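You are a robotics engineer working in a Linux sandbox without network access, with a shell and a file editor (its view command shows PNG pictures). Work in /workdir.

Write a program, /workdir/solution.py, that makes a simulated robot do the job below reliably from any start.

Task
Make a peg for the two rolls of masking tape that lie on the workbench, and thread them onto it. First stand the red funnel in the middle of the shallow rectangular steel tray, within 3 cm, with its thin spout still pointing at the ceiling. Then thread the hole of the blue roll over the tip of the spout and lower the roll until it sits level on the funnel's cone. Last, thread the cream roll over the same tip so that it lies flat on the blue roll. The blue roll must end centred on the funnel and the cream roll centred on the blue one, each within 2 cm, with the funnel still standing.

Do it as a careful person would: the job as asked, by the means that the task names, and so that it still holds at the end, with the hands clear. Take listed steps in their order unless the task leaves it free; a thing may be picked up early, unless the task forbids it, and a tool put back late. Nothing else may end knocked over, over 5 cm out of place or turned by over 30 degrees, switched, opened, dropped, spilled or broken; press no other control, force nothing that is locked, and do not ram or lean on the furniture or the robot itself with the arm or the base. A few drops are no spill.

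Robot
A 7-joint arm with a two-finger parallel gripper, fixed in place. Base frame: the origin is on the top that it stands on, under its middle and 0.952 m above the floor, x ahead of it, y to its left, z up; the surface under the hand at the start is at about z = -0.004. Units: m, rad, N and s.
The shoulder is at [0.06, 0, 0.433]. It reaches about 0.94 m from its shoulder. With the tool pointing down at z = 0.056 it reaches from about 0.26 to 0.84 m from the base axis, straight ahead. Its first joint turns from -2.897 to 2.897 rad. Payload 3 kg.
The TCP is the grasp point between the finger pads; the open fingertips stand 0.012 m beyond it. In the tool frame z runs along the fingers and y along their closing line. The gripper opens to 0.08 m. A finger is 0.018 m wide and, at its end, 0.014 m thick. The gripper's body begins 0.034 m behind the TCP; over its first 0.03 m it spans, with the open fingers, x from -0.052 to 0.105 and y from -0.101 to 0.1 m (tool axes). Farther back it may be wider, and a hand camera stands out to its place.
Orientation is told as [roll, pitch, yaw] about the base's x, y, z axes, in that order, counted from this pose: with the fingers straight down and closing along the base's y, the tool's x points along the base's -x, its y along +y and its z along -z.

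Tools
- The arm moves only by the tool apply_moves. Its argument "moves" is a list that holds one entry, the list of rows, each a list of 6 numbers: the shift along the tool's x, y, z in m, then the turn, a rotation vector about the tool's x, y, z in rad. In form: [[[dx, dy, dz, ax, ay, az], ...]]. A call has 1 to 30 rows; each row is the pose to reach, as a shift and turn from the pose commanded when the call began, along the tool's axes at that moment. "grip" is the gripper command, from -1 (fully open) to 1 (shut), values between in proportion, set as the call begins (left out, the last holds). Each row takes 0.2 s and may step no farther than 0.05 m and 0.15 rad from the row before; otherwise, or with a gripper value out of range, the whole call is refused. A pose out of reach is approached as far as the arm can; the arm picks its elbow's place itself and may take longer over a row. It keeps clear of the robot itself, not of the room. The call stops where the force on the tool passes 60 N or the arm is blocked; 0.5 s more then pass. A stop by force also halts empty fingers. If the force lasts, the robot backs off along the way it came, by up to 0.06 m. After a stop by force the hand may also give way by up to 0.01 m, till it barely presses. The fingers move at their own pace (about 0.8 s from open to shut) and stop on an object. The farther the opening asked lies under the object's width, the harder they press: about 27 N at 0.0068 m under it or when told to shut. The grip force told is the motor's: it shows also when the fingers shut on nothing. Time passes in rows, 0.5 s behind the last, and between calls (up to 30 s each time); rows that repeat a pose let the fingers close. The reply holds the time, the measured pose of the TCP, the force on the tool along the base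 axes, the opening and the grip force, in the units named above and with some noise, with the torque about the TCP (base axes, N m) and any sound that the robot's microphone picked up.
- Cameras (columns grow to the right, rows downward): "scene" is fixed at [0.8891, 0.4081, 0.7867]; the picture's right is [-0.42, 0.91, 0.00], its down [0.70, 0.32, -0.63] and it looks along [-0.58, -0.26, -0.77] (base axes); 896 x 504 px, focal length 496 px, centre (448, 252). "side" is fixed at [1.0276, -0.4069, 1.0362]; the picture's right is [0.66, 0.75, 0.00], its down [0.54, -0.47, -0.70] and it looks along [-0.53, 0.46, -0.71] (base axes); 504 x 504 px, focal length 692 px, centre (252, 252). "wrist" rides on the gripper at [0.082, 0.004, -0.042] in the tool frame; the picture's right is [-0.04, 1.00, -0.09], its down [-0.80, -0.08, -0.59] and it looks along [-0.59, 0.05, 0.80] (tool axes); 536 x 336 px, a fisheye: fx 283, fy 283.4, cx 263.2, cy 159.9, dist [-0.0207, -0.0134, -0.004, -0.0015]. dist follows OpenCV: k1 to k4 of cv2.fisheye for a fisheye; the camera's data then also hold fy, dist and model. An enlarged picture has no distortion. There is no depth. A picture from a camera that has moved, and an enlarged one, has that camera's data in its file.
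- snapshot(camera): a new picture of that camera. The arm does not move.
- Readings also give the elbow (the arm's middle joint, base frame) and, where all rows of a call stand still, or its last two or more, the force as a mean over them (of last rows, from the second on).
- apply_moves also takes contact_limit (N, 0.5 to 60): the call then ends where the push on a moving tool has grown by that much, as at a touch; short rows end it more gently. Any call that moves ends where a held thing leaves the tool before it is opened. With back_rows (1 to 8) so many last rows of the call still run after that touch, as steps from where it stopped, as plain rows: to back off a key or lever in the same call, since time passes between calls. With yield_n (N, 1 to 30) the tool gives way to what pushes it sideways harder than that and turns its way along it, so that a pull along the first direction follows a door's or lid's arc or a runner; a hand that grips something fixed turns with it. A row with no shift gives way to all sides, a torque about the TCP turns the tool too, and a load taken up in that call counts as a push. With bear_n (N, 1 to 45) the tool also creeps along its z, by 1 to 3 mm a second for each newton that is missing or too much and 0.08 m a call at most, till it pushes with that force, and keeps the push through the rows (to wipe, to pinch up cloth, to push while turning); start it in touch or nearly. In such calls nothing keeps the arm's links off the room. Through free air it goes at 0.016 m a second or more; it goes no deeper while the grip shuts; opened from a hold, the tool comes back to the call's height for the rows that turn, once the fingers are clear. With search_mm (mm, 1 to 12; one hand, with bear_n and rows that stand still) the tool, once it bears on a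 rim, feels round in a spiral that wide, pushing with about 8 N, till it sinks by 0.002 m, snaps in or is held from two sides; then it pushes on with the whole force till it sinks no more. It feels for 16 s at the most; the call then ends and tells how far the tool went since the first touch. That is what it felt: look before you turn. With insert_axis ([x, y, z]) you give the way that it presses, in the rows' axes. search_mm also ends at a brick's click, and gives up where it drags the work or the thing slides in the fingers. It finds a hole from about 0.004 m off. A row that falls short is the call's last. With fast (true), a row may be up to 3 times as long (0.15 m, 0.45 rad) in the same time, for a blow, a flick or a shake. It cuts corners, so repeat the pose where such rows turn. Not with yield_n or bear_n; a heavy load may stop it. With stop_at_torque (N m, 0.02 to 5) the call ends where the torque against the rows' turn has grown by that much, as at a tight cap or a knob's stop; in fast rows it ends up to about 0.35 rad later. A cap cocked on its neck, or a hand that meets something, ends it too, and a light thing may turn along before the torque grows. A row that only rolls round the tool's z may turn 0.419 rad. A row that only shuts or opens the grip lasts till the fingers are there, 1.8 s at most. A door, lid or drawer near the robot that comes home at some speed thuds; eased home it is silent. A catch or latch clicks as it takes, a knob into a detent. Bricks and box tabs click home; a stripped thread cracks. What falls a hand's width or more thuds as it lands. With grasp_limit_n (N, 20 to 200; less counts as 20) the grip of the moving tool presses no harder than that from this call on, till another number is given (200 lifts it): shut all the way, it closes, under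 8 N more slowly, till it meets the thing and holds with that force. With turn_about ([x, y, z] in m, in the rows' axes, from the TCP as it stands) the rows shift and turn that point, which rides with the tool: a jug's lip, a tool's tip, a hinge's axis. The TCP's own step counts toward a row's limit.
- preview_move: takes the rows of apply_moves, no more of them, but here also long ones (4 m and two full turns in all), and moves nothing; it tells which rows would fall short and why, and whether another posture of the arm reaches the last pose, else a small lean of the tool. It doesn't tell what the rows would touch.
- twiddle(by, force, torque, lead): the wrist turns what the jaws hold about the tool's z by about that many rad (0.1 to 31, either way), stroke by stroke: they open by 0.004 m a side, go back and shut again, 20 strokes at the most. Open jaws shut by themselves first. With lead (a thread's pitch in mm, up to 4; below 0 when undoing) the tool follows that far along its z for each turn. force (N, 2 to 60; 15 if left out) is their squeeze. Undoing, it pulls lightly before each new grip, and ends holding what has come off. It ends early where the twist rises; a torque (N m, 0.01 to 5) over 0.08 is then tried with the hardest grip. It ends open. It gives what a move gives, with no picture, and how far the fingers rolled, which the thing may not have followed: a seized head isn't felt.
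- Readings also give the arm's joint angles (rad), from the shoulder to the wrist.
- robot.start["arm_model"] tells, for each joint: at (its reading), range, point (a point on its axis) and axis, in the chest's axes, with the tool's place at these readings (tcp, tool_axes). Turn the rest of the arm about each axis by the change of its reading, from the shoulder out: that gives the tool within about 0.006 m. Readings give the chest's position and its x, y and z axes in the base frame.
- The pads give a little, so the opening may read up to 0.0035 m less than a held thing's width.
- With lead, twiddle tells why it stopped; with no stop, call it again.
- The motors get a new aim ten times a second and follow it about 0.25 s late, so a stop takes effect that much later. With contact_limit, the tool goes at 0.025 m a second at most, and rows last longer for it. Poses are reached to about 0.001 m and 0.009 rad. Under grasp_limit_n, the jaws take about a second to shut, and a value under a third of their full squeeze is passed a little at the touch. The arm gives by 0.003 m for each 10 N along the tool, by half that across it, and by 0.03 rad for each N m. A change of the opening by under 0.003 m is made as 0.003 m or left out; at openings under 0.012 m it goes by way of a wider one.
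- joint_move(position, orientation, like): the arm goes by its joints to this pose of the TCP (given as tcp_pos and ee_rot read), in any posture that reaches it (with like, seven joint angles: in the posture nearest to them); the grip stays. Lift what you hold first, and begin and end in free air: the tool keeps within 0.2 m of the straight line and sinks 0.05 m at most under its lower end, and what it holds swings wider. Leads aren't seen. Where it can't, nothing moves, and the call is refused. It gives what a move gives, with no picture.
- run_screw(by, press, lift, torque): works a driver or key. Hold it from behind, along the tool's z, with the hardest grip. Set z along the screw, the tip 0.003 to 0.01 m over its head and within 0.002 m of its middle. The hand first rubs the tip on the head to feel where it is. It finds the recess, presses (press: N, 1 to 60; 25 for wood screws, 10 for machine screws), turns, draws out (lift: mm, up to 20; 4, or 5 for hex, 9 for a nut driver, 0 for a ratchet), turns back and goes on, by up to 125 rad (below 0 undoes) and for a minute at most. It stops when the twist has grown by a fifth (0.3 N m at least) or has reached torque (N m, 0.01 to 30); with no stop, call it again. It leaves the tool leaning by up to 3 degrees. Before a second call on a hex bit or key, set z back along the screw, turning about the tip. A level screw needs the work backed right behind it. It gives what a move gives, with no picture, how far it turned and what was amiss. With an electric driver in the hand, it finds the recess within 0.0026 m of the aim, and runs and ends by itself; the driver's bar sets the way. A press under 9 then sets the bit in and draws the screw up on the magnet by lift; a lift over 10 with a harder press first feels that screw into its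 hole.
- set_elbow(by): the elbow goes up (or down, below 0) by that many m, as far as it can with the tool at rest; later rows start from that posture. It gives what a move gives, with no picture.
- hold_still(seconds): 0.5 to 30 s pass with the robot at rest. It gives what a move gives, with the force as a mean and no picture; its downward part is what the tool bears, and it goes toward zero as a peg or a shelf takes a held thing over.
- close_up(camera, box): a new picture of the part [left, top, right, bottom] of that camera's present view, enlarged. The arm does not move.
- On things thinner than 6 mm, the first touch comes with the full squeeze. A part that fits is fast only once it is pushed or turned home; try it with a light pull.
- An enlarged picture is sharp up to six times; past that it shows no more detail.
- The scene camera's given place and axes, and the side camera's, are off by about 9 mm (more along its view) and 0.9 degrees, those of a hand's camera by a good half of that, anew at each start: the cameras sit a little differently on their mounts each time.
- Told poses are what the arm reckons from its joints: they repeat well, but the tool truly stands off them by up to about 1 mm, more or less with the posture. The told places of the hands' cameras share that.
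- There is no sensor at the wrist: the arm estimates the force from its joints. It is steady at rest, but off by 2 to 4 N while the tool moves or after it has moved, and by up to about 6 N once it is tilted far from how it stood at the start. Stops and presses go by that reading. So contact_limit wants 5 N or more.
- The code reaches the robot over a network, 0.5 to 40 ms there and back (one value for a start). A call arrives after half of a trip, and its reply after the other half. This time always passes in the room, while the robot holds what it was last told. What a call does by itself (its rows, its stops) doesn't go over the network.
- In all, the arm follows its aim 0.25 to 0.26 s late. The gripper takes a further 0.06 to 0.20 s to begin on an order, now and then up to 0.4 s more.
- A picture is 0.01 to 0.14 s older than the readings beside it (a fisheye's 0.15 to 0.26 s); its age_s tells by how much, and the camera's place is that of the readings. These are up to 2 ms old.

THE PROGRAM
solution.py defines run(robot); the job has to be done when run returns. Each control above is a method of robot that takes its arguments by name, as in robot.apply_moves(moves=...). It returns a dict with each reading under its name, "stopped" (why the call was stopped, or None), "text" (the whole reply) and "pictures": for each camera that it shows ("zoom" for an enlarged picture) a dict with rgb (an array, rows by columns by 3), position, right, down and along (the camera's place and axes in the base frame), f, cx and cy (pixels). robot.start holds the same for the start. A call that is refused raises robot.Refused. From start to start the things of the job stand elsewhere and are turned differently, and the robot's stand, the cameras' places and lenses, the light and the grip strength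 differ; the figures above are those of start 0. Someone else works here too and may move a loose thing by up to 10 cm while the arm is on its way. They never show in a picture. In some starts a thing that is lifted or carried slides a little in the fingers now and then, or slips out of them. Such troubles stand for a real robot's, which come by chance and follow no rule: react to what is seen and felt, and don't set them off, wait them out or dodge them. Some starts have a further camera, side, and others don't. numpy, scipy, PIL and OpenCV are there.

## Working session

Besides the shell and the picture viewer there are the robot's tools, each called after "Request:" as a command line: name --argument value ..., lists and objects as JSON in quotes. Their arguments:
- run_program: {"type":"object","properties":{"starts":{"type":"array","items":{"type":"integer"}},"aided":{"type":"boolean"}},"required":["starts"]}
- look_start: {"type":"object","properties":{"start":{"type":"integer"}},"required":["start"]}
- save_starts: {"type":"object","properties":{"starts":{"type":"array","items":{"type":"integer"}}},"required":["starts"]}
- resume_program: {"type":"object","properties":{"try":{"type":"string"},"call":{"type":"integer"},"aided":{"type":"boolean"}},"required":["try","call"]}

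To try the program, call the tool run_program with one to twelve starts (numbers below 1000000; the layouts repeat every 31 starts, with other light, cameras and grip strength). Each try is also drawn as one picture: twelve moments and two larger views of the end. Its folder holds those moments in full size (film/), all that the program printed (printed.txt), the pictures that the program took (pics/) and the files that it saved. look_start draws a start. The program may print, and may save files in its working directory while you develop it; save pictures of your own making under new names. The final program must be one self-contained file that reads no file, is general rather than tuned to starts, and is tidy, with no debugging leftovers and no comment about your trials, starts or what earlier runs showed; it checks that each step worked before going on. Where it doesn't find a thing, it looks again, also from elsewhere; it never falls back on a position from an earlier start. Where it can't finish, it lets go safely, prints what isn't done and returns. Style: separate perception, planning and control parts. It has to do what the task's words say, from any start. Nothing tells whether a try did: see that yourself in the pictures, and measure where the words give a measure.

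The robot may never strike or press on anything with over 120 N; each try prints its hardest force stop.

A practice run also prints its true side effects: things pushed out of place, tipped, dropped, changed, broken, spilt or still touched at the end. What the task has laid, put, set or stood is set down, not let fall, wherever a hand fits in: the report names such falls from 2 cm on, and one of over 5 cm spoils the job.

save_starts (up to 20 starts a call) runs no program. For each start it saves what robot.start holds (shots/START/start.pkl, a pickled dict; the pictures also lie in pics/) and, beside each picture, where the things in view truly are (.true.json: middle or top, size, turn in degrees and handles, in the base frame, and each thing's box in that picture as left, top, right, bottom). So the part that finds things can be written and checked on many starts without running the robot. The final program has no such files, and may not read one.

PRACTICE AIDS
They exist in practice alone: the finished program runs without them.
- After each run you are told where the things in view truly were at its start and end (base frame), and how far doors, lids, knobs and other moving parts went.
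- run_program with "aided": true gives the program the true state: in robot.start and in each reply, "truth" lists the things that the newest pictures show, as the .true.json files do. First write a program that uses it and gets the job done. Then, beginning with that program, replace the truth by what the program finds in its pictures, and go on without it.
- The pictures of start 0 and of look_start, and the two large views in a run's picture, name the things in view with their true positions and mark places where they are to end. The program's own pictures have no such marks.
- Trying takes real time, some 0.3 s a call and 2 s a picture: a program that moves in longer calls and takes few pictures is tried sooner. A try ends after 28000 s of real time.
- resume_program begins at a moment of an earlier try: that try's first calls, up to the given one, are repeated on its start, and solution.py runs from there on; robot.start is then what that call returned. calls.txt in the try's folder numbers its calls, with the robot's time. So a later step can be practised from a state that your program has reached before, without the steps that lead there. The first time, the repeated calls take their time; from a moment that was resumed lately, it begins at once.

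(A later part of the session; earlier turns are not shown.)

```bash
# in front of the palm while the back of the hand still clears the bench.
ROLL_LEAN = np.radians(50)
HEADINGS = np.radians(np.arange(0, 360, 15))
APPROACH_OPENING = 0.05
LIFT = 0.035
TRAVEL_HEIGHT = 0.39


def roll_grips(roll, leans=(ROLL_LEAN,)):
    """Tool poses, in the roll's frame, with one finger in the hole and one outside."""
    grips = []
    for lean, heading, side in itertools.product(leans, HEADINGS, (-1, 1)):
        axes = tool_axes(heading, lean)
        wall = side * (roll.radius + roll.hole) / 2 * axes[:, 1] + (roll.height - 0.001) * UP
        grips.append(pose_of(wall - 0.004 * np.sin(lean) * level(heading), axes))
    return np.array(grips)


def funnel_grips(funnel):
    """Tool poses, in the funnel's frame, with the spout between the fingers."""
    return np.array([pose_of((funnel.height - 0.025) * UP, tool_axes(heading, lean))
                     for lean in np.radians([15, 30, 45]) for heading in HEADINGS])


def funnel_goals(tray):
    """In the tray's middle. The tab must point along the tray, or it would rest on the rim."""
    floor = tray.position + tray.FLOOR * UP
    return np.array([pose_of(floor, turn((tray.heading + end + off) * UP))
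                     for end in (0, np.pi) for off in np.radians([0, -10, 10, -20, 20])])


def level_goals(place):
    return np.array([pose_of(place, turn(heading * UP)) for heading in HEADINGS])


def roll_place(name, things):
    """Where the middle of a roll's underside belongs."""
    funnel, blue = things["funnel"], things["blue"]
    if name == "blue":
        return funnel.position + funnel.seat(blue.hole) * funnel.axis
    return blue.position + blue.height * blue.axis


def levelled(thing, place):
    """The thing's pose when it is put upright at a place with the least turn."""
    swing = unit(np.cross(thing.axis, UP)) * thing.tilt
    return pose_of(place, turn(swing) @ thing.pose[:3, :3])


def is_threaded(roll, funnel):
    middle = funnel.local(roll.position + roll.height / 2 * roll.axis)
    return np.hypot(*middle[:2]) < roll.hole and 0 < middle[2] < funnel.height


def headroom(thing, funnel):
    """How far a thing must rise from where it rests before it may go sideways."""
    if isinstance(thing, Roll) and is_threaded(thing, funnel):
        return funnel.position[2] + funnel.height + 0.025 - thing.position[2]
    return LIFT


# ======================================================================================
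# Planning: ways for the arm
# ======================================================================================

@dataclass
class Carry:
    """Tool poses from the grip to where the thing hangs over its goal."""
    cost: float
    grip: np.ndarray
    joints: np.ndarray
    path: np.ndarray
    end: np.ndarray


def risk(clearance, comfort, least):
    """A cost that grows as a clearance shrinks, and is prohibitive under the least."""
    return (3 * (np.maximum(comfort - clearance, 0) / (comfort - least)) ** 2
            + (clearance < least) * Planner.PROHIBITIVE)


def box_edge_points(middle, half, spacing=0.008):
    corners = middle + half * np.array(list(itertools.product((-1, 1), repeat=3)))
    return np.vstack([np.linspace(a, b, 2 + int(np.linalg.norm(b - a) / spacing))
                      for a, b in itertools.combinations(corners, 2) if (a != b).sum() == 1])


class Planner:
    PROHIBITIVE = 100.0
    CARRY_HEIGHTS = (0.0, 0.05, 0.13, 0.2, 0.29)

    def __init__(self, world, limits, camera):
        """Camera is the hand camera's pose in the tool frame."""
        self.world, self.limits, self.camera = world, limits, camera
        housing = camera[:3, 3] - 0.02 * camera[:3, 2]
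        self.hand_balls = np.array(
            [(0, y, z, 0.021) for y in np.linspace(-0.083, 0.083, 6) for z in (-0.053, -0.092)]
            + [(0, y, -0.008, 0.02) for y in (-0.033, 0.033)]
            + [(-0.039, 0, -0.066, 0.024), (*housing, 0.026), (0.05, 0, -0.086, 0.014),
               (0, 0.085, -0.115, 0.02), (-0.05, -0.05, -0.132, 0.028), (0, 0, -0.14, 0.05),
               (0, 0, -0.19, 0.05), (0, 0, -0.22, 0.055)])
        boxes = np.vstack([hand_boxes(APPROACH_OPENING), [[(-0.041, 0, -0.066), (0.011, 0.016, 0.02)],
                                                          [housing, (0.018, 0.018, 0.018)]]])
        self.hand_points = np.vstack([box_edge_points(*box) for box in boxes])

    # ---- costs ----

    def postures(self, poses):
        """Postures that reach tool poses, as (index of the pose, joints, cost)."""
        seeds = np.array([(-0.8 * swivel, 0.4, swivel, 2.0, 0, 0.9, roll)
                          for swivel in (0, -0.6, 0.6) for roll in (-2.7, -0.8, 1.1)])
        index = np.repeat(np.arange(len(poses)), len(seeds))
        joints = np.tile(seeds, (len(poses), 1))
        joints[:, 0] += heading_of(poses[index, :3, 3] - 0.2 * poses[index, :3, 2] - SHOULDER)
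        joints, miss = reach_for(np.clip(joints, *self.limits.T), poses[index], self.limits, 40)
        cost = self._posture_cost(joints, miss) + 0.2 * np.abs(joints[:, 2] * joints[:, 1])
        _, distinct = np.unique(np.c_[index, np.round(joints / 0.4)], axis=0, return_index=True)
        keep = distinct[cost[distinct] < self.PROHIBITIVE]
        return index[keep], joints[keep], cost[keep]

    def _posture_cost(self, joints, miss):
        """Nearness to the joints' ends, to full stretch, to the stand and to the clutter."""
        spare = np.minimum(joints - self.limits[:, 0], self.limits[:, 1] - joints).min(axis=-1)
        cost = (risk(spare, 0.3, 0.03) + risk(joints[..., 3], 0.95, 0.5)
                + np.maximum(np.abs(joints[..., 4]) - 1.5, 0) + (miss > 0.002) * self.PROHIBITIVE)
        return cost + self._room_cost(*self._arm_balls(arm_frames(joints)))

    def _arm_balls(self, frames):
        wrist = placed(frames[..., 4, :, :], np.array(
            [(0, 0, 0), (0, 0.07, 0), (0, -0.07, 0), (0, 0.06, -0.1), (0, -0.06, -0.1),
             (0, 0, -0.2), (0, 0, -0.29), (0.08, 0, -0.38)]))
        hand = placed(frames[..., 7, :, :], self.hand_balls[:, :3])
        return np.concatenate([hand, wrist], axis=-2), np.r_[self.hand_balls[:, 3], [0.055] * 8]

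    def _room_cost(self, middles, radii):
        cost = risk((stand_distance(middles) - radii).min(axis=-1), 0.04, 0.006)
        if self.world.clutter is not None:
            cost += risk((self.world.clutter.distance(middles) - radii).min(axis=-1), 0.06, 0.004)
        return cost

    def _touch_cost(self, poses, name, rises):
        """Nearness of the hand to the bench and to the other things as it comes down to poses."""
        poses, back = np.unique(np.round(poses, 5) + 0.0, axis=0, return_inverse=True)
        rises = np.reshape(rises, (-1, 1, 1, 1)) * UP
        points = placed(poses, self.hand_points) + rises
        gaps = np.min([thing.distance(points) for thing in self.world.others(name)], axis=0)
        balls = placed(poses, self.hand_balls[:, :3]) + rises
        cost = (risk(gaps.min(axis=(0, 2)), 0.02, 0.001)
                + risk(points[0, ..., 2].min(axis=-1) - self.world.bench, 0.006, 0.002)
                + self._room_cost(balls, self.hand_balls[:, 3]).max(axis=0))
        return cost[back.ravel()]

    def _trace(self, joints, paths):
        """The postures along paths of tool poses, and the cost of each of them."""
        trail, misses = [], []
        for step in range(paths.shape[1]):
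            joints, miss = reach_for(joints, paths[:, step], self.limits, 3)
            trail.append(joints)
            misses.append(miss)
        trail = np.stack(trail, axis=1)
        return trail, self._posture_cost(trail, np.stack(misses, axis=1))

    # ---- looking and leaving ----

    def lookout(self, target, side, height):
        """A high tool pose and posture from which the hand's camera sees a place."""
        outward = unit((target - SHOULDER) * (1, 1, 0))
        for swing, farthest in ((0.8, 0.58), (0.5, 0.54), (0.2, 0.48)):
            radius = np.clip((target - SHOULDER) @ outward, 0.85 - farthest, farthest)
            eye = (SHOULDER * (1, 1, 0) + radius * outward - side * 0.1 * np.cross(UP, outward)
                   + height * UP)
            along = unit(target - eye)
            right = unit(np.cross(level(heading_of(outward) + side * swing), along))
            axes = np.column_stack([right, np.cross(along, right), along]) @ turn((-0.1, 0, 0))
            pose = pose_of(eye, axes) @ np.linalg.inv(self.camera)
            _, joints, cost = self.postures(pose[None])
            if len(cost) and cost.min() < 2:
                return pose, joints[cost.argmin()]
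        return None

    def way_up(self, pose, joints, straight):
        """Tool poses from a pose up to the travelling height, and the posture there."""
        outward = unit((pose[:3, 3] - SHOULDER) * (1, 1, 0))
        rise = max(TRAVEL_HEIGHT - pose[2, 3], 0.0)
        knee = shifted(pose, min(straight, rise) * UP)
        asides = np.array([0.0, 0.07, -0.07, 0.14, -0.14, 0.21, -0.21])
        paths = np.array([[between(pose, knee, share) for share in np.linspace(0.25, 1, 4)]
                          + [between(knee, shifted(pose, rise * UP + aside * outward), share)
                             for share in np.linspace(0.1, 1, 10)] for aside in asides])
        trail, cost = self._trace(np.tile(joints, (len(paths), 1)), paths)
        best = np.argmin(cost.mean(axis=1) + cost[:, -1] + np.abs(asides))
        return [knee, paths[best, -1]], trail[best, -1]

    # ---- carrying ----

    def transfer(self, thing, grips, goals):
        """The best way to take a resting thing by one of the grips to one of the goals."""
        poses = thing.pose @ grips
        touch = self._touch_cost(poses, thing.name, (0, 0.02, 0.05, 0.09, 0.14))
        index, joints, cost = self.postures(poses)
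        return self._best_carry(thing, grips[index], joints, cost + touch[index], goals)

    def carry_on(self, thing, tool, joints, goals):
        """The best way to one of the goals for a thing that has been lifted."""
        grip = np.linalg.inv(thing.pose) @ tool
        return self._best_carry(thing, grip[None], joints[None], np.zeros(1), goals, lifted=True)

    def _best_carry(self, thing, grips, joints, start_cost, goals, lifted=False):
        if not len(grips):
            return None
        funnel = self.world.things["funnel"]
        lift = 0.0 if lifted else headroom(thing, funnel)
        hover = headroom(thing.at(goals[0]), funnel)
        ends = goals[None] @ grips[:, None]
        end_cost = self._touch_cost(ends.reshape(-1, 4, 4), thing.name, (0.04, 0.07, hover))
        wrists = ends[..., :3, 3] - 0.207 * ends[..., :3, 2]
        end_cost = end_cost.reshape(ends.shape[:2]) + risk(
            0.8 - np.linalg.norm(wrists - SHOULDER, axis=-1), 0.08, 0.0)
        twists = wrap(heading_of(goals[:, :3, 0]) - heading_of(levelled(thing, UP)[:3, 0]))
        twists = np.stack([twists, twists - 2 * np.pi * np.sign(twists)], axis=-1)
        heights, bends = np.array(self.CARRY_HEIGHTS), np.array([0.0, 0.4, 1.2, 1.2])
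        bounds = ((start_cost[:, None] + end_cost)[:, :, None, None, None]
                  + 0.1 * twists[:, :, None, None] ** 2 + 6 * heights[:, None] + bends)
        order = np.argsort(bounds, axis=None)[:6000]
        best = None
        for batch in np.array_split(order, -(-len(order) // 150)):
            if bounds.flat[batch[0]] > (best.cost - 0.3 if best else self.PROHIBITIVE):
                break
            picks = np.unravel_index(batch, bounds.shape)
            routes = np.array([self._route(thing, lift, goals[g, :3, 3] + hover * UP, twists[g, t],
                                           heights[h], bend) for _, g, t, h, bend in zip(*picks)])
            paths = routes @ grips[picks[0], None]
            cost = bounds.flat[batch] + self._carry_cost(thing, routes, paths, joints[picks[0]], hover)
            k = cost.argmin()
            if cost[k] < (best.cost if best else self.PROHIBITIVE):
                best = Carry(cost[k], grips[picks[0][k]], joints[picks[0][k]], paths[k],
                             ends[picks[0][k], picks[1][k]])
        return best

    def _route(self, thing, lift, end, twist, height, bend):
        """Poses of a thing on its way: straight, swung clear of the stand, or bent to a side."""
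        start = thing.position + lift * UP
        middle, side = (start + end) / 2, unit(np.cross(UP, end - start))
        via = (middle, start + 0.25 * unit((start - PLATE[0]) * (1, 1, 0)),
               middle + 0.25 * side, middle - 0.25 * side)[bend]
        share = np.r_[np.zeros(4), np.linspace(0, 1, 20), np.ones(3)]
        s = share[:, None]
        points = (1 - s) ** 2 * start + 2 * s * (1 - s) * via + s ** 2 * end
        to_go = np.linalg.norm((end - points)[:, :2], axis=1)
        cruise = np.maximum(self.world.bench + LIFT + height, end[2] - 2 * np.maximum(to_go - 0.1, 0))
        cruise = np.maximum(cruise, start[2] - 2 * np.maximum(to_go[0] - to_go - 0.1, 0))
        risen = np.minimum(4 * share, 1) ** 3 if bend == 1 else np.minimum(np.arange(len(s)) / 4, 1)
        sunk = np.maximum(np.arange(len(s)) - len(s) + 4, 0) / 3
        points[:, 2] = (start[2] + risen * (cruise - start[2])) * (1 - sunk) + sunk * end[2]
        swing = unit(np.cross(thing.axis, UP)) * thing.tilt
        route = np.tile(np.eye(4), (len(s), 1, 1))
        route[:, :3, 3] = points
        route[:, :3, :3] = (turn(s * twist * UP) @ turn(np.minimum(2 * s, 1) * swing)
                            @ thing.pose[:3, :3])
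        return route

    def _carry_cost(self, thing, routes, paths, joints, hover):
        descent = np.repeat(paths[:, -1:], 3, axis=1)
        descent[:, :, 2, 3] -= hover * np.array([0.35, 0.7, 1.0])
        trail, cost = self._trace(joints, np.hstack([paths, descent]))
        rim = [thing.radius * SPOKES[::6] + z * UP for z in (0.0, 0.026)]
        if isinstance(thing, Funnel):
            rim[1] = [(thing.TAB * thing.radius, 0, 0)]
        load = placed(routes, np.vstack(rim))
        middles = np.concatenate([load, placed(paths, self.hand_balls[:, :3])], axis=-2)
        radii = np.r_[np.zeros(load.shape[-2]), self.hand_balls[:, 3]]
        gaps = np.min([other.distance(middles) - radii for other in self.world.others(thing.name)], 0)
        gaps = np.minimum(gaps, middles[..., 2] - radii - self.world.bench)
        cost[:, :routes.shape[1]] += self._room_cost(load, 0.003) + risk(gaps.min(-1), 0.02, 0.005) / 2
        leap = np.abs(np.diff(trail, axis=1)).max(axis=(1, 2))
        return 0.5 * cost.max(axis=1) + cost.mean(axis=1) * 2 + 5 * np.maximum(leap - 0.3, 0) \
            + (cost.max(axis=1) > self.PROHIBITIVE / 2) * self.PROHIBITIVE


EOF
cat > dev/src/40_control.py <<'EOF'
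# ======================================================================================
# Control
# ======================================================================================

class Setback(Exception):
    """A step did not go as planned."""


class Arm:
    ROW_TIME, MOST_ROWS = 0.2, 28
    TURN_SPEED = 0.5

    def __init__(self, robot):
        self.robot, self.reading = robot, robot.start

    pose = property(lambda self: tool_pose(self.reading))
    joints = property(lambda self: np.array(self.reading["joint angles"]))
    opening = property(lambda self: self.reading["grip_width"])

    def _rows(self, poses):
        relative = np.linalg.inv(self.pose) @ np.array(poses)
        return np.hstack([relative[:, :3, 3], turn_between(np.eye(3), relative[:, :3, :3])]).tolist()

    def _steps(self, poses, speed):
        """Poses one row apart along the straight lines through the given ones."""
        poses = [self.pose, *poses]
        gaps = np.array([pose_gap(*pair) for pair in zip(poses, poses[1:])])
        times = np.r_[0, np.cumsum((gaps / (speed, self.TURN_SPEED)).max(axis=1) + 1e-9)]
        ticks = np.linspace(0, times[-1], int(times[-1] / self.ROW_TIME) + 2)[1:]
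        places = np.minimum(np.interp(ticks, times, np.arange(len(poses))), len(poses) - 1 - 1e-9)
        return [between(poses[int(at)], poses[int(at) + 1], at % 1) for at in places]

    def can_follow(self, poses):
        return "would fall short" not in self.robot.preview_move(moves=[self._rows(poses)])["text"]

    def follow(self, poses, speed=0.2):
        """Go through tool poses and come to rest at the last."""
        steps = self._steps(poses, speed)
        for first in range(0, len(steps), self.MOST_ROWS):
            part = steps[first:first + self.MOST_ROWS]
            self.reading = self.robot.apply_moves(moves=[self._rows(part + part[-1:] * 2)])
            distance, angle = pose_gap(self.pose, part[-1])
            if self.reading["stopped"] or distance > 0.008 or angle > 0.04:
                raise Setback(self.reading["stopped"] or "the arm fell short")

    def lower_to_touch(self, depth):
        """Go down slowly by at most depth. Tells whether something was touched."""
        steps = self._steps([shifted(self.pose, -depth * UP)], max(0.008, depth / 5))
        self.reading = self.robot.apply_moves(moves=[self._rows(steps)], contact_limit=5)
        return bool(self.reading["stopped"])

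    def jump(self, pose, joints):
        """Go by the joints from one high pose to another."""
        angles = Rotation.from_matrix(pose[:3, :3] @ TOOL_DOWN).as_euler("xyz")
        try:
            self.reading = self.robot.joint_move(
                position=pose[:3, 3].tolist(), orientation=angles.tolist(), like=joints.tolist())
        except self.robot.Refused as refusal:
            raise Setback(str(refusal)) from refusal
        if self.reading["stopped"]:
            raise Setback(self.reading["stopped"])
        self.follow([pose])

    def set_opening(self, opening, **options):
        grip = float(np.clip(1 - 2 * opening / FULL_OPENING, -1, 1))
        self.reading = self.robot.apply_moves(moves=[[[0.0] * 6]], grip=grip, **options)

    def hand_view(self, mount):
        picture = self.robot.snapshot(camera="wrist")["pictures"]["wrist"]
        return View(picture, self.pose, self.opening, mount)

    def room_views(self):
        cameras = [name for name in self.robot.start["pictures"] if name != "wrist"]
        return [View(self.robot.snapshot(camera=name)["pictures"][name]) for name in cameras]


EOF
cat > dev/src/50_job.py <<'EOF'
# ======================================================================================
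# The job
# ======================================================================================

class Job:
    STEPS = ("funnel", "blue", "cream")
    LOOKOUTS = ((1, 0.48), (-1, 0.55))      # side and height of the camera
    MOST_TURNS = 14

    def __init__(self, robot):
        self.arm, self.world = Arm(robot), World()
        self.things = None
        camera = np.linalg.inv(self.arm.pose) @ View(robot.start["pictures"]["wrist"]).told
        self.planner = Planner(self.world, np.array(robot.start["arm_model"]["range"]), camera)
        self.held, self.grip = None, None

    def work(self):
        self.survey()
        for _ in range(self.MOST_TURNS):
            undone = self.undone()
            if not undone:
                return
            name = undone[0]
            try:
                self.put_in_place(name)
            except Setback as setback:
                print(f"{name}: {setback}")
                self.let_go()
            self.inspect(name)

    def undone(self):
        """The steps that the last look showed not to be done."""
        things = self.world.things
        funnel, tray = things["funnel"], things["tray"]
        good = {"funnel": np.linalg.norm((funnel.position - tray.position)[:2]) < 0.016
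                and funnel.tilt < np.radians(4)}
        for name in ("blue", "cream"):
            good[name] = (np.linalg.norm(things[name].position - roll_place(name, things)) < 0.012
                          and things[name].tilt < np.radians(10))
        return [name for name in self.STEPS if not good[name]]

    # ---- looking ----

    def view(self):
        return self.arm.hand_view(self.world.mount)

    def rise(self, straight=0.12):
        if self.arm.pose[2, 3] < TRAVEL_HEIGHT - 0.02:
            self.arm.follow(self.planner.way_up(self.arm.pose, self.arm.joints, straight)[0])

    def parallax_views(self):
        views = [self.view()]
        pose = self.arm.pose
        for direction in views[0].axes.T[:2]:
            self.arm.follow([shifted(pose, 0.035 * direction)])
            views.append(self.view())
        return views

    def look_at(self, place, parallax=False):
        """Views of a place from two sides, each as a list of views a little apart."""
        self.rise()
        if self.arm.opening < FULL_OPENING - 0.005:
            self.arm.set_opening(FULL_OPENING)
        stations = []
        lookouts = [self.planner.lookout(place, *lookout) for lookout in self.LOOKOUTS]
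        for pose, joints in sorted(filter(None, lookouts),
                                   key=lambda lookout: np.abs(lookout[1] - self.arm.joints).max()):
            try:
                self.arm.jump(pose, joints)
                stations.append(self.parallax_views() if parallax else [self.view()])
            except Setback as setback:
                print(f"a lookout was left out: {setback}")
        return stations

    def survey(self):
        self.rise()
        plan_views = [PlanView(view, self.world.bench) for view in self.arm.room_views()]
        places = [guess.position for name in NAMES for guess in spot_in_all(name, plan_views, 0.09)[:1]]
        stations = [station for place in places for station in self.look_at(place, parallax=True)]
        self.world.calibrate(stations)

    def inspect(self, name):
        views = [station[0] for station in self.look_at(self.world.things[name].position)]
        for other in (name, "tray") + self.STEPS[:self.STEPS.index(name)]:
            self.world.find_anyhow(other, views)

    # ---- handling ----

    def goals(self, name):
        things = self.world.things
        return funnel_goals(things["tray"]) if name == "funnel" else level_goals(roll_place(name, things))

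    def put_in_place(self, name):
        self.pick_up(name)
        self.carry(name)
        self.set_down(name)

    def pick_up(self, name):
        thing = self.world.things[name]
        grips = funnel_grips(thing) if name == "funnel" else roll_grips(thing)
        plan = self.planner.transfer(thing, grips, self.goals(name))
        if plan is None:
            raise Setback("there is no clear way to take it")
        way, joints = self.planner.way_up(thing.pose @ plan.grip, plan.joints, 0.12)
        self.rise()
        self.arm.jump(way[-1], joints)
        self.arm.follow(way[:1])
        if not self.arm.can_follow([thing.pose @ plan.grip, *plan.path, plan.end]):
            raise Setback("the arm cannot go the planned way")
        for height in (0.045, 0.0):
            seen = self.world.follow_resting(name, [self.view()])
            if seen is None or np.linalg.norm(seen.position - thing.position) > 0.015:
                raise Setback("it is no longer where it was")
            if height:
                self.arm.set_opening(APPROACH_OPENING)
            target = shifted(thing.pose @ plan.grip, seen.position - thing.position + height * UP)
            self.arm.follow([target], speed=0.08)
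        self.held, self.grip = name, np.linalg.inv(seen.pose) @ target
        self.arm.set_opening(0.0, grasp_limit_n=30 if name == "funnel" else 200)
        self.check_hold()
        self.arm.follow([shifted(target, headroom(seen, self.world.things["funnel"]) * UP)], speed=0.06)

    def check_hold(self):
        if abs(self.arm.opening - self.world.things[self.held].grip_width) > 0.007:
            raise Setback("it is not in the fingers")

    def look_at_load(self):
        """See how the held thing sits in the fingers now."""
        self.check_hold()
        view = self.view()
        thing = self.world.follow_held(self.held, self.grip, view)
        if thing is None:
            raise Setback("it cannot be made out in the fingers")
        self.grip = np.linalg.inv(thing.pose) @ view.tool
        return thing, view

    def carry(self, name):
        thing, view = self.look_at_load()
        plan = self.planner.carry_on(thing, view.tool, self.arm.joints, self.goals(name))
        if plan is None:
            raise Setback("there is no clear way to carry it")
        self.arm.follow(plan.path, speed=0.12)

    def aim(self, name):
        """Look at the load and at what lies under it. Gives the tool's pose for setting it down."""
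        thing, view = self.look_at_load()
        base = "tray" if name == "funnel" else "funnel"
        if self.world.follow_resting(base, [view]) is None:
            raise Setback(f"the {base} is not where it was")
        return levelled(thing, self.goals(name)[0, :3, 3]) @ self.grip

    def set_down(self, name):
        target = self.aim(name)
        height = self.arm.pose[2, 3] - target[2, 3]
        self.arm.follow([shifted(target, height * UP), shifted(target, 0.025 * UP)], speed=0.06)
        target = self.aim(name)
        self.arm.follow([shifted(target, 0.02 * UP)], speed=0.03)
        self.arm.lower_to_touch(0.028)
        self.world.things[name] = self.world.things[name].at(target @ np.linalg.inv(self.grip))
        self.release()

    def release(self):
        self.arm.set_opening(self.arm.opening + (0.03 if self.held == "funnel" else 0.006))
        self.held = None
        self.arm.follow([shifted(self.arm.pose, 0.03 * UP)], speed=0.04)

    def let_go(self):
        if self.held:
            self.release()


def run(robot):
    job = Job(robot)
    job.work()
    print("undone", job.undone())
EOF
cat > dev/dbg.py <<'EOF'


# ---------------- DEBUG WRAPPER (dev only) ----------------
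import pickle as _pk, time as _time, traceback as _tb
np.set_printoptions(precision=1,suppress=True,linewidth=200)
_run=run; _L=open('log.txt','w'); _S={'truth':None,'n':0,'views':[], 't':0}
def _log(*a): print(f"[{_S['t']:.0f}]",*a,file=_L,flush=True)
def _true(name,thing):
    T=_S['truth'] or []
    c=[t for t in T if t['name']=={'funnel':'funnel','tray':'steel drip tray'}.get(name,'masking tape')]
    if not c: return ''
    mid=thing.position+thing.height/2*thing.axis+(0.0105*thing.radius/0.06*thing.pose[:3,0] if name=='funnel' else 0)
    t=min(c,key=lambda t:np.linalg.norm(mid-t['centre']))
    return f" ERR {(mid-t['centre'])*1000} tilt {t['tilt']}"+(f" dyaw {np.degrees(wrap(thing.heading-np.radians(t['yaw']))):.0f}" if name=='funnel' else '')
def _desc(t): return 'None' if t is None else f"{t.name} {t.position*1000} tilt {np.degrees(t.tilt):.1f}"+_true(t.name,t)
def _wrap(cls,name,after):
    f=getattr(cls,name)
    def g(self,*a,**k):
        t0=_time.time(); r=f(self,*a,**k); after(self,r,a,_time.time()-t0); return r
    setattr(cls,name,g)
_wrap(World,'_best_fit',lambda s,r,a,dt:_S.__setitem__('q',r[0]))
for _n in ('follow_resting','follow_held','find_anyhow','measure'):
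    _wrap(World,_n,lambda s,r,a,dt,n=_n:_log(n,f"v{len(_S['views'])-1} q{_S['q']:.2f} {dt:.1f}s",_desc(r) if r else f'{getattr(a[0],"name",a[0])} None',r.size*1000 if r and n=='measure' else ''))
_wrap(World,'calibrate',lambda s,r,a,dt:_log('calibrate',r,len(a[0]),s.mount*1000,f'bench {s.bench*1000:.1f} {dt:.1f}s'))
def _pl(s,r,a,dt):
    _S.setdefault('plans',[]).append((dict(s.world.things),a))
    _log('plan',a[0].name,f'{dt:.1f}s',None if r is None else f"cost {r.cost:.2f} head {np.degrees(heading_of(r.path[0][:3,0])):.0f}->{np.degrees(heading_of(r.end[:3,0])):.0f} lean {np.degrees(np.arccos(-r.end[2,2])):.0f} zmax {r.path[:,2,3].max():.2f} zmid {r.path[10,2,3]:.2f} q {r.joints}")
for _n in ('transfer','carry_on'): _wrap(Planner,_n,_pl)
def _hv(s,r,a,dt): _S['views'].append(r)
_wrap(Arm,'hand_view',_hv)
class _Robot:
    def __init__(s,r): s.r=r; s.start=r.start; s.Refused=r.Refused
    def __getattr__(s,n):
        def g(**k):
            r=getattr(s.r,n)(**k); _S['n']+=1; _S['t']=r.get('t',_S['t'])
            if r.get('truth') and n=='snapshot': _S['truth']=r['truth']
            snd=[l for l in r['text'].split('\n') if 'sound' in l or 'heard' in l or 'thud' in l]
            if r['stopped'] or 'grip' in k or 'contact_limit' in k or snd or 'short' in r['text']:
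                _log(f"  #{_S['n']}",n,{a:round(b,2) for a,b in k.items() if a in('grip','contact_limit')},r.get('tcp_pos'),'F',r.get('wrist_force'),'w',r.get('grip_width'),r.get('grasp_force'),(r['stopped'] or '')[:70],snd,r['text'][:200] if n=='preview_move' else '')
            return r
        return g
_print=print
def print(*a,**k):
    if 'file' not in k: _log('SAY',*a)
    _print(*a,**k)
_wrap(Job,'__init__',lambda s,r,a,dt:_S.__setitem__('job',s))
def run(robot):
    t0=_time.time()
    try: _run(_Robot(robot))
    except Exception: print(_tb.format_exc())
    w=_S['job'].world
    if 'truth' in robot.start:
        _S['truth']=robot.snapshot(camera='scene')['truth']
    for t in w.things.values(): _log('END',_desc(t))
    _log(f'real {_time.time()-t0:.0f}s')
    for v in _S['views']: v.rgb=v.rgb.astype(np.uint8)
    ser=lambda t:(type(t).__name__,t.__dict__)
    _pk.dump(dict(views=[v.__dict__ for v in _S['views']],things={k:ser(t) for k,t in w.things.items()},bench=w.bench,mount=w.mount,points=w.clutter and w.clutter.points,cviews=w.clutter and [_S['views'].index(v) for v in w.clutter.views],camera=_S['job'].planner.camera,limits=_S['job'].planner.limits,plans=[{k:ser(t) for k,t in p[0].items()} for p in _S.get('plans',[])]),open('dbg.pkl','wb'))
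EOF
cat > dev/build.sh <<'EOF'
#!/bin/bash
# build.sh [final]: lib.py = clean program; solution.py = lib + debug wrapper (or clean when 'final')
cd /workdir; cat dev/src/*.py > dev/lib.py
if [ "$1" = final ]; then cp dev/lib.py solution.py; else cat dev/lib.py dev/dbg.py > solution.py; fi
EOF
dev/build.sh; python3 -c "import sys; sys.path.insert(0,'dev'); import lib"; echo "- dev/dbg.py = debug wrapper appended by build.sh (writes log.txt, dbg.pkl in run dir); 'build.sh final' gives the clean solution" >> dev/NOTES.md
```

```text
(no output)
```

Request:
run_program --starts '[8,0]' --aided true

```text
start 8: the program ran to its end; ended at 5 s after 4 calls; force stops 0; side effects: none; picture: runs/008_start8/film.png
truly, at the start (base frame, m): funnel middle [0.61, 0.414, 0.053], turned -138.0 degrees; drip tray top [0.483, 0.179, -0.003], turned -14.0 degrees; masking tape middle [0.302, 0.066, 0.005], turned 167.0 degrees; masking tape middle [0.416, -0.033, 0.005], turned -103.0 degrees; jointing paste tube middle [0.3, 0.416, 0.006], turned 26.0 degrees; yellow oil can middle [0.181, 0.405, 0.022], turned 154.0 degrees; red screwdriver middle [0.25, 0.44, -0.001], turned -144.0 degrees; yellow spout middle [0.218, 0.346, -0.002], turned 9.0 degrees; oil can trigger middle [0.168, 0.467, 0.043], turned to -0.0 degrees (shut 0.0, open 12.0); steel drip tray middle [0.483, 0.179, 0.002], turned -14.0 degrees; small screw middle [0.233, 0.464, -0.003], turned -53.0 degrees; oily rag middle [0.237, 0.458, -0.005], its own corners [[0.238, 0.278, -0.006], [0.458, 0.47, -0.006], [0.142, 0.632, -0.006], [0.046, 0.378, -0.006]], 100% lying open; black pump head middle [0.176, 0.435, 0.018], turned 154.0 degrees; crumpled tissue middle [0.335, 0.573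, 0.001], its own corners [[0.334, 0.535, -0.005], [0.357, 0.563, -0.005], [0.352, 0.619, -0.006], [0.309, 0.559, -0.005]], 91% lying open; pump outlet middle [0.161, 0.496, 0.025], turned to -0.0 degrees (shut 0.0, open 4.0); thickest hex key middle [0.332, 0.576, -0.003], turned 136.0 degrees
truly, at the end (base frame, m): funnel middle [0.61, 0.414, 0.053], turned -138.0 degrees; drip tray top [0.483, 0.179, -0.003], turned -14.0 degrees; masking tape middle [0.302, 0.066, 0.005], turned 167.0 degrees; masking tape middle [0.416, -0.033, 0.005], turned -103.0 degrees; measuring beaker middle [0.594, 0.586, 0.017], turned 58.0 degrees; cross-head screwdriver middle [0.433, 0.611, 0.005], turned 159.0 degrees; crumpled tissue middle [0.335, 0.573, 0.001], its own corners [[0.334, 0.535, -0.005], [0.357, 0.563, -0.005], [0.352, 0.619, -0.006], [0.309, 0.559, -0.005]], 91% lying open; black cover plate middle [0.384, 0.615, -0.006], turned 44.0 degrees; thickest hex key middle [0.332, 0.576, -0.003], turned 136.0 degrees; green bottle cap middle [0.665, 0.854, 0.156], turned -35.0 degrees
truly, parts that move: oil can trigger turns from 0 (shut) to 12 (open) degrees: -0 at the start, -0 to -0 on the way, -0 at the end; pump outlet turns from 0 (shut) to 4 (open) degrees: -0 at the start, -0 to -0 on the way, -0 at the end
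Traceback (most recent call last):
  File "solution.py", line 1500, in run
    try: _run(_Robot(robot))
         ~~~~^^^^^^^^^^^^^^^
  File "solution.py", line 1450, in run
    job.work()
    ~~~~~~~~^^
  File "solution.py", line 1296, in work
    undone = self.undone()
  File "solution.py", line 1310, in undone
    funnel, tray = things["funnel"], things["tray"]
                   ~~~~~~^^^^^^^^^^
KeyError: 'funnel'

start 0: the program ran to its end; ended at 4 s after 4 calls; force stops 0; side effects: none; picture: runs/008_start0/film.png
truly, at the start (base frame, m): funnel middle [0.686, 0.172, 0.063], turned -80.0 degrees; drip tray top [0.498, 0.072, 0.0], turned -59.0 degrees; masking tape middle [0.229, 0.119, 0.009], turned -140.0 degrees; masking tape middle [0.197, -0.059, 0.009], turned -84.0 degrees; yellow oil can middle [0.307, 0.492, 0.028], turned 110.0 degrees; yellow spout middle [0.301, 0.415, 0.002], turned -28.0 degrees; jointing paste tube middle [0.42, 0.422, 0.01], turned -11.0 degrees; oil can trigger middle [0.337, 0.555, 0.051], turned to -0.0 degrees (shut 0.0, open 12.0); metal bottle cap middle [0.2, 0.45, 0.004], turned 7.0 degrees; black pump head middle [0.323, 0.521, 0.023], turned 111.0 degrees; red screwdriver middle [0.392, 0.477, 0.003], turned 171.0 degrees; oily rag middle [0.392, 0.502, -0.002], its own corners [[0.273, 0.341, -0.004], [0.597, 0.364, -0.004], [0.424, 0.72, -0.004], [0.169, 0.558, -0.003]], 100% lying open; pump outlet middle [0.351, 0.586, 0.031], turned to -0.0 degrees (shut 0.0, open 4.0); cotton bud middle [0.251, 0.564, 0.0], turned -47.0 degrees; thinnest hex key middle [0.467, 0.572, -0.001], turned 87.0 degrees
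truly, at the end (base frame, m): funnel middle [0.686, 0.172, 0.063], turned -80.0 degrees; drip tray top [0.498, 0.072, 0.0], turned -59.0 degrees; masking tape middle [0.229, 0.119, 0.009], turned -140.0 degrees; masking tape middle [0.197, -0.059, 0.009], turned -84.0 degrees; yellow oil can middle [0.307, 0.492, 0.028], turned 110.0 degrees; yellow spout middle [0.301, 0.415, 0.002], turned -28.0 degrees; jointing paste tube middle [0.42, 0.422, 0.01], turned -11.0 degrees; oil can trigger middle [0.337, 0.555, 0.051], turned to -0.0 degrees (shut 0.0, open 12.0); black pump head middle [0.323, 0.521, 0.023], turned 111.0 degrees; metal bottle cap middle [0.2, 0.45, 0.004], turned 7.0 degrees; red screwdriver middle [0.392, 0.477, 0.003], turned 171.0 degrees; oily rag middle [0.392, 0.502, -0.002], its own corners [[0.273, 0.341, -0.004], [0.597, 0.364, -0.004], [0.424, 0.72, -0.004], [0.169, 0.558, -0.003]], 100% lying open; pump outlet middle [0.351, 0.586, 0.031], turned to -0.0 degrees (shut 0.0, open 4.0)
truly, parts that move: oil can trigger turns from 0 (shut) to 12 (open) degrees: -0 at the start, -0 to -0 on the way, -0 at the end; pump outlet turns from 0 (shut) to 4 (open) degrees: -0 at the start, -0 to -0 on the way, -0 at the end
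Traceback (most recent call last):
  File "solution.py", line 1500, in run
    try: _run(_Robot(robot))
         ~~~~^^^^^^^^^^^^^^^
  File "solution.py", line 1450, in run
    job.work()
    ~~~~~~~~^^
  File "solution.py", line 1296, in work
    undone = self.undone()
  File "solution.py", line 1310, in undone
    funnel, tray = things["funnel"], things["tray"]
                   ~~~~~~^^^^^^^^^^
KeyError: 'funnel'
```

```bash
cd /workdir && ls dev dev/src runs && wc -l dev/src/* && cat dev/build.sh && cat dev/dbg.py
```

```text
dev:
base.py
build.sh
cal18.pkl
cal3.pkl
cal4.pkl
cal6.pkl
dbg.py
k1.py
lib.py
m1.py
pts18.pkl
pts3.pkl
pts4.pkl
pts6.pkl
src
t_cal.py
t_prof.py
t_spot.py
t_st.py
viz.py

dev/src:
00_head.py
10_geometry.py
20_views.py
21_things.py
22_spot.py
23_fit.py
24_clutter.py
25_world.py
30_plan.py
40_control.py
50_job.py

runs:
002_start9
003_start5
004_start8
005_start8
007_start18
007_start3
007_start4
007_start6
008_start0
008_start8
   14 dev/src/00_head.py
  142 dev/src/10_geometry.py
   96 dev/src/20_views.py
  140 dev/src/21_things.py
   95 dev/src/22_spot.py
  161 dev/src/23_fit.py
  101 dev/src/24_clutter.py
  167 dev/src/25_world.py
  284 dev/src/30_plan.py
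   76 dev/src/40_control.py
  175 dev/src/50_job.py
 1451 total
#!/bin/bash
# build.sh [final]: lib.py = clean program; solution.py = lib + debug wrapper (or clean when 'final')
cd /workdir; cat dev/src/*.py > dev/lib.py
if [ "$1" = final ]; then cp dev/lib.py solution.py; else cat dev/lib.py dev/dbg.py > solution.py; fi


# ---------------- DEBUG WRAPPER (dev only) ----------------
import pickle as _pk, time as _time, traceback as _tb
np.set_printoptions(precision=1,suppress=True,linewidth=200)
_run=run; _L=open('log.txt','w'); _S={'truth':None,'n':0,'views':[], 't':0}
def _log(*a): print(f"[{_S['t']:.0f}]",*a,file=_L,flush=True)
def _true(name,thing):
    T=_S['truth'] or []
    c=[t for t in T if t['name']=={'funnel':'funnel','tray':'steel drip tray'}.get(name,'masking tape')]
    if not c: return ''
    mid=thing.position+thing.height/2*thing.axis+(0.0105*thing.radius/0.06*thing.pose[:3,0] if name=='funnel' else 0)
    t=min(c,key=lambda t:np.linalg.norm(mid-t['centre']))
    return f" ERR {(mid-t['centre'])*1000} tilt {t['tilt']}"+(f" dyaw {np.degrees(wrap(thing.heading-np.radians(t['yaw']))):.0f}" if name=='funnel' else '')
def _desc(t): return 'None' if t is None else f"{t.name} {t.position*1000} tilt {np.degrees(t.tilt):.1f}"+_true(t.name,t)
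def _wrap(cls,name,after):
    f=getattr(cls,name)
    def g(self,*a,**k):
        t0=_time.time(); r=f(self,*a,**k); after(self,r,a,_time.time()-t0); return r
    setattr(cls,name,g)
_wrap(World,'_best_fit',lambda s,r,a,dt:_S.__setitem__('q',r[0]))
for _n in ('follow_resting','follow_held','find_anyhow','measure'):
    _wrap(World,_n,lambda s,r,a,dt,n=_n:_log(n,f"v{len(_S['views'])-1} q{_S['q']:.2f} {dt:.1f}s",_desc(r) if r else f'{getattr(a[0],"name",a[0])} None',r.size*1000 if r and n=='measure' else ''))
_wrap(World,'calibrate',lambda s,r,a,dt:_log('calibrate',r,len(a[0]),s.mount*1000,f'bench {s.bench*1000:.1f} {dt:.1f}s'))
def _pl(s,r,a,dt):
    _S.setdefault('plans',[]).append((dict(s.world.things),a))
    _log('plan',a[0].name,f'{dt:.1f}s',None if r is None else f"cost {r.cost:.2f} head {np.degrees(heading_of(r.path[0][:3,0])):.0f}->{np.degrees(heading_of(r.end[:3,0])):.0f} lean {np.degrees(np.arccos(-r.end[2,2])):.0f} zmax {r.path[:,2,3].max():.2f} zmid {r.path[10,2,3]:.2f} q {r.joints}")
for _n in ('transfer','carry_on'): _wrap(Planner,_n,_pl)
def _hv(s,r,a,dt): _S['views'].append(r)
_wrap(Arm,'hand_view',_hv)
class _Robot:
    def __init__(s,r): s.r=r; s.start=r.start; s.Refused=r.Refused
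    def __getattr__(s,n):
        def g(**k):
            r=getattr(s.r,n)(**k); _S['n']+=1; _S['t']=r.get('t',_S['t'])
            if r.get('truth') and n=='snapshot': _S['truth']=r['truth']
            snd=[l for l in r['text'].split('\n') if 'sound' in l or 'heard' in l or 'thud' in l]
            if r['stopped'] or 'grip' in k or 'contact_limit' in k or snd or 'short' in r['text']:
                _log(f"  #{_S['n']}",n,{a:round(b,2) for a,b in k.items() if a in('grip','contact_limit')},r.get('tcp_pos'),'F',r.get('wrist_force'),'w',r.get('grip_width'),r.get('grasp_force'),(r['stopped'] or '')[:70],snd,r['text'][:200] if n=='preview_move' else '')
            return r
        return g
_print=print
def print(*a,**k):
    if 'file' not in k: _log('SAY',*a)
    _print(*a,**k)
_wrap(Job,'__init__',lambda s,r,a,dt:_S.__setitem__('job',s))
def run(robot):
    t0=_time.time()
    try: _run(_Robot(robot))
    except Exception: print(_tb.format_exc())
    w=_S['job'].world
    if 'truth' in robot.start:
        _S['truth']=robot.snapshot(camera='scene')['truth']
    for t in w.things.values(): _log('END',_desc(t))
    _log(f'real {_time.time()-t0:.0f}s')
    for v in _S['views']: v.rgb=v.rgb.astype(np.uint8)
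    ser=lambda t:(type(t).__name__,t.__dict__)
    _pk.dump(dict(views=[v.__dict__ for v in _S['views']],things={k:ser(t) for k,t in w.things.items()},bench=w.bench,mount=w.mount,points=w.clutter and w.clutter.points,cviews=w.clutter and [_S['views'].index(v) for v in w.clutter.views],camera=_S['job'].planner.camera,limits=_S['job'].planner.limits,plans=[{k:ser(t) for k,t in p[0].items()} for p in _S.get('plans',[])]),open('dbg.pkl','wb'))
```

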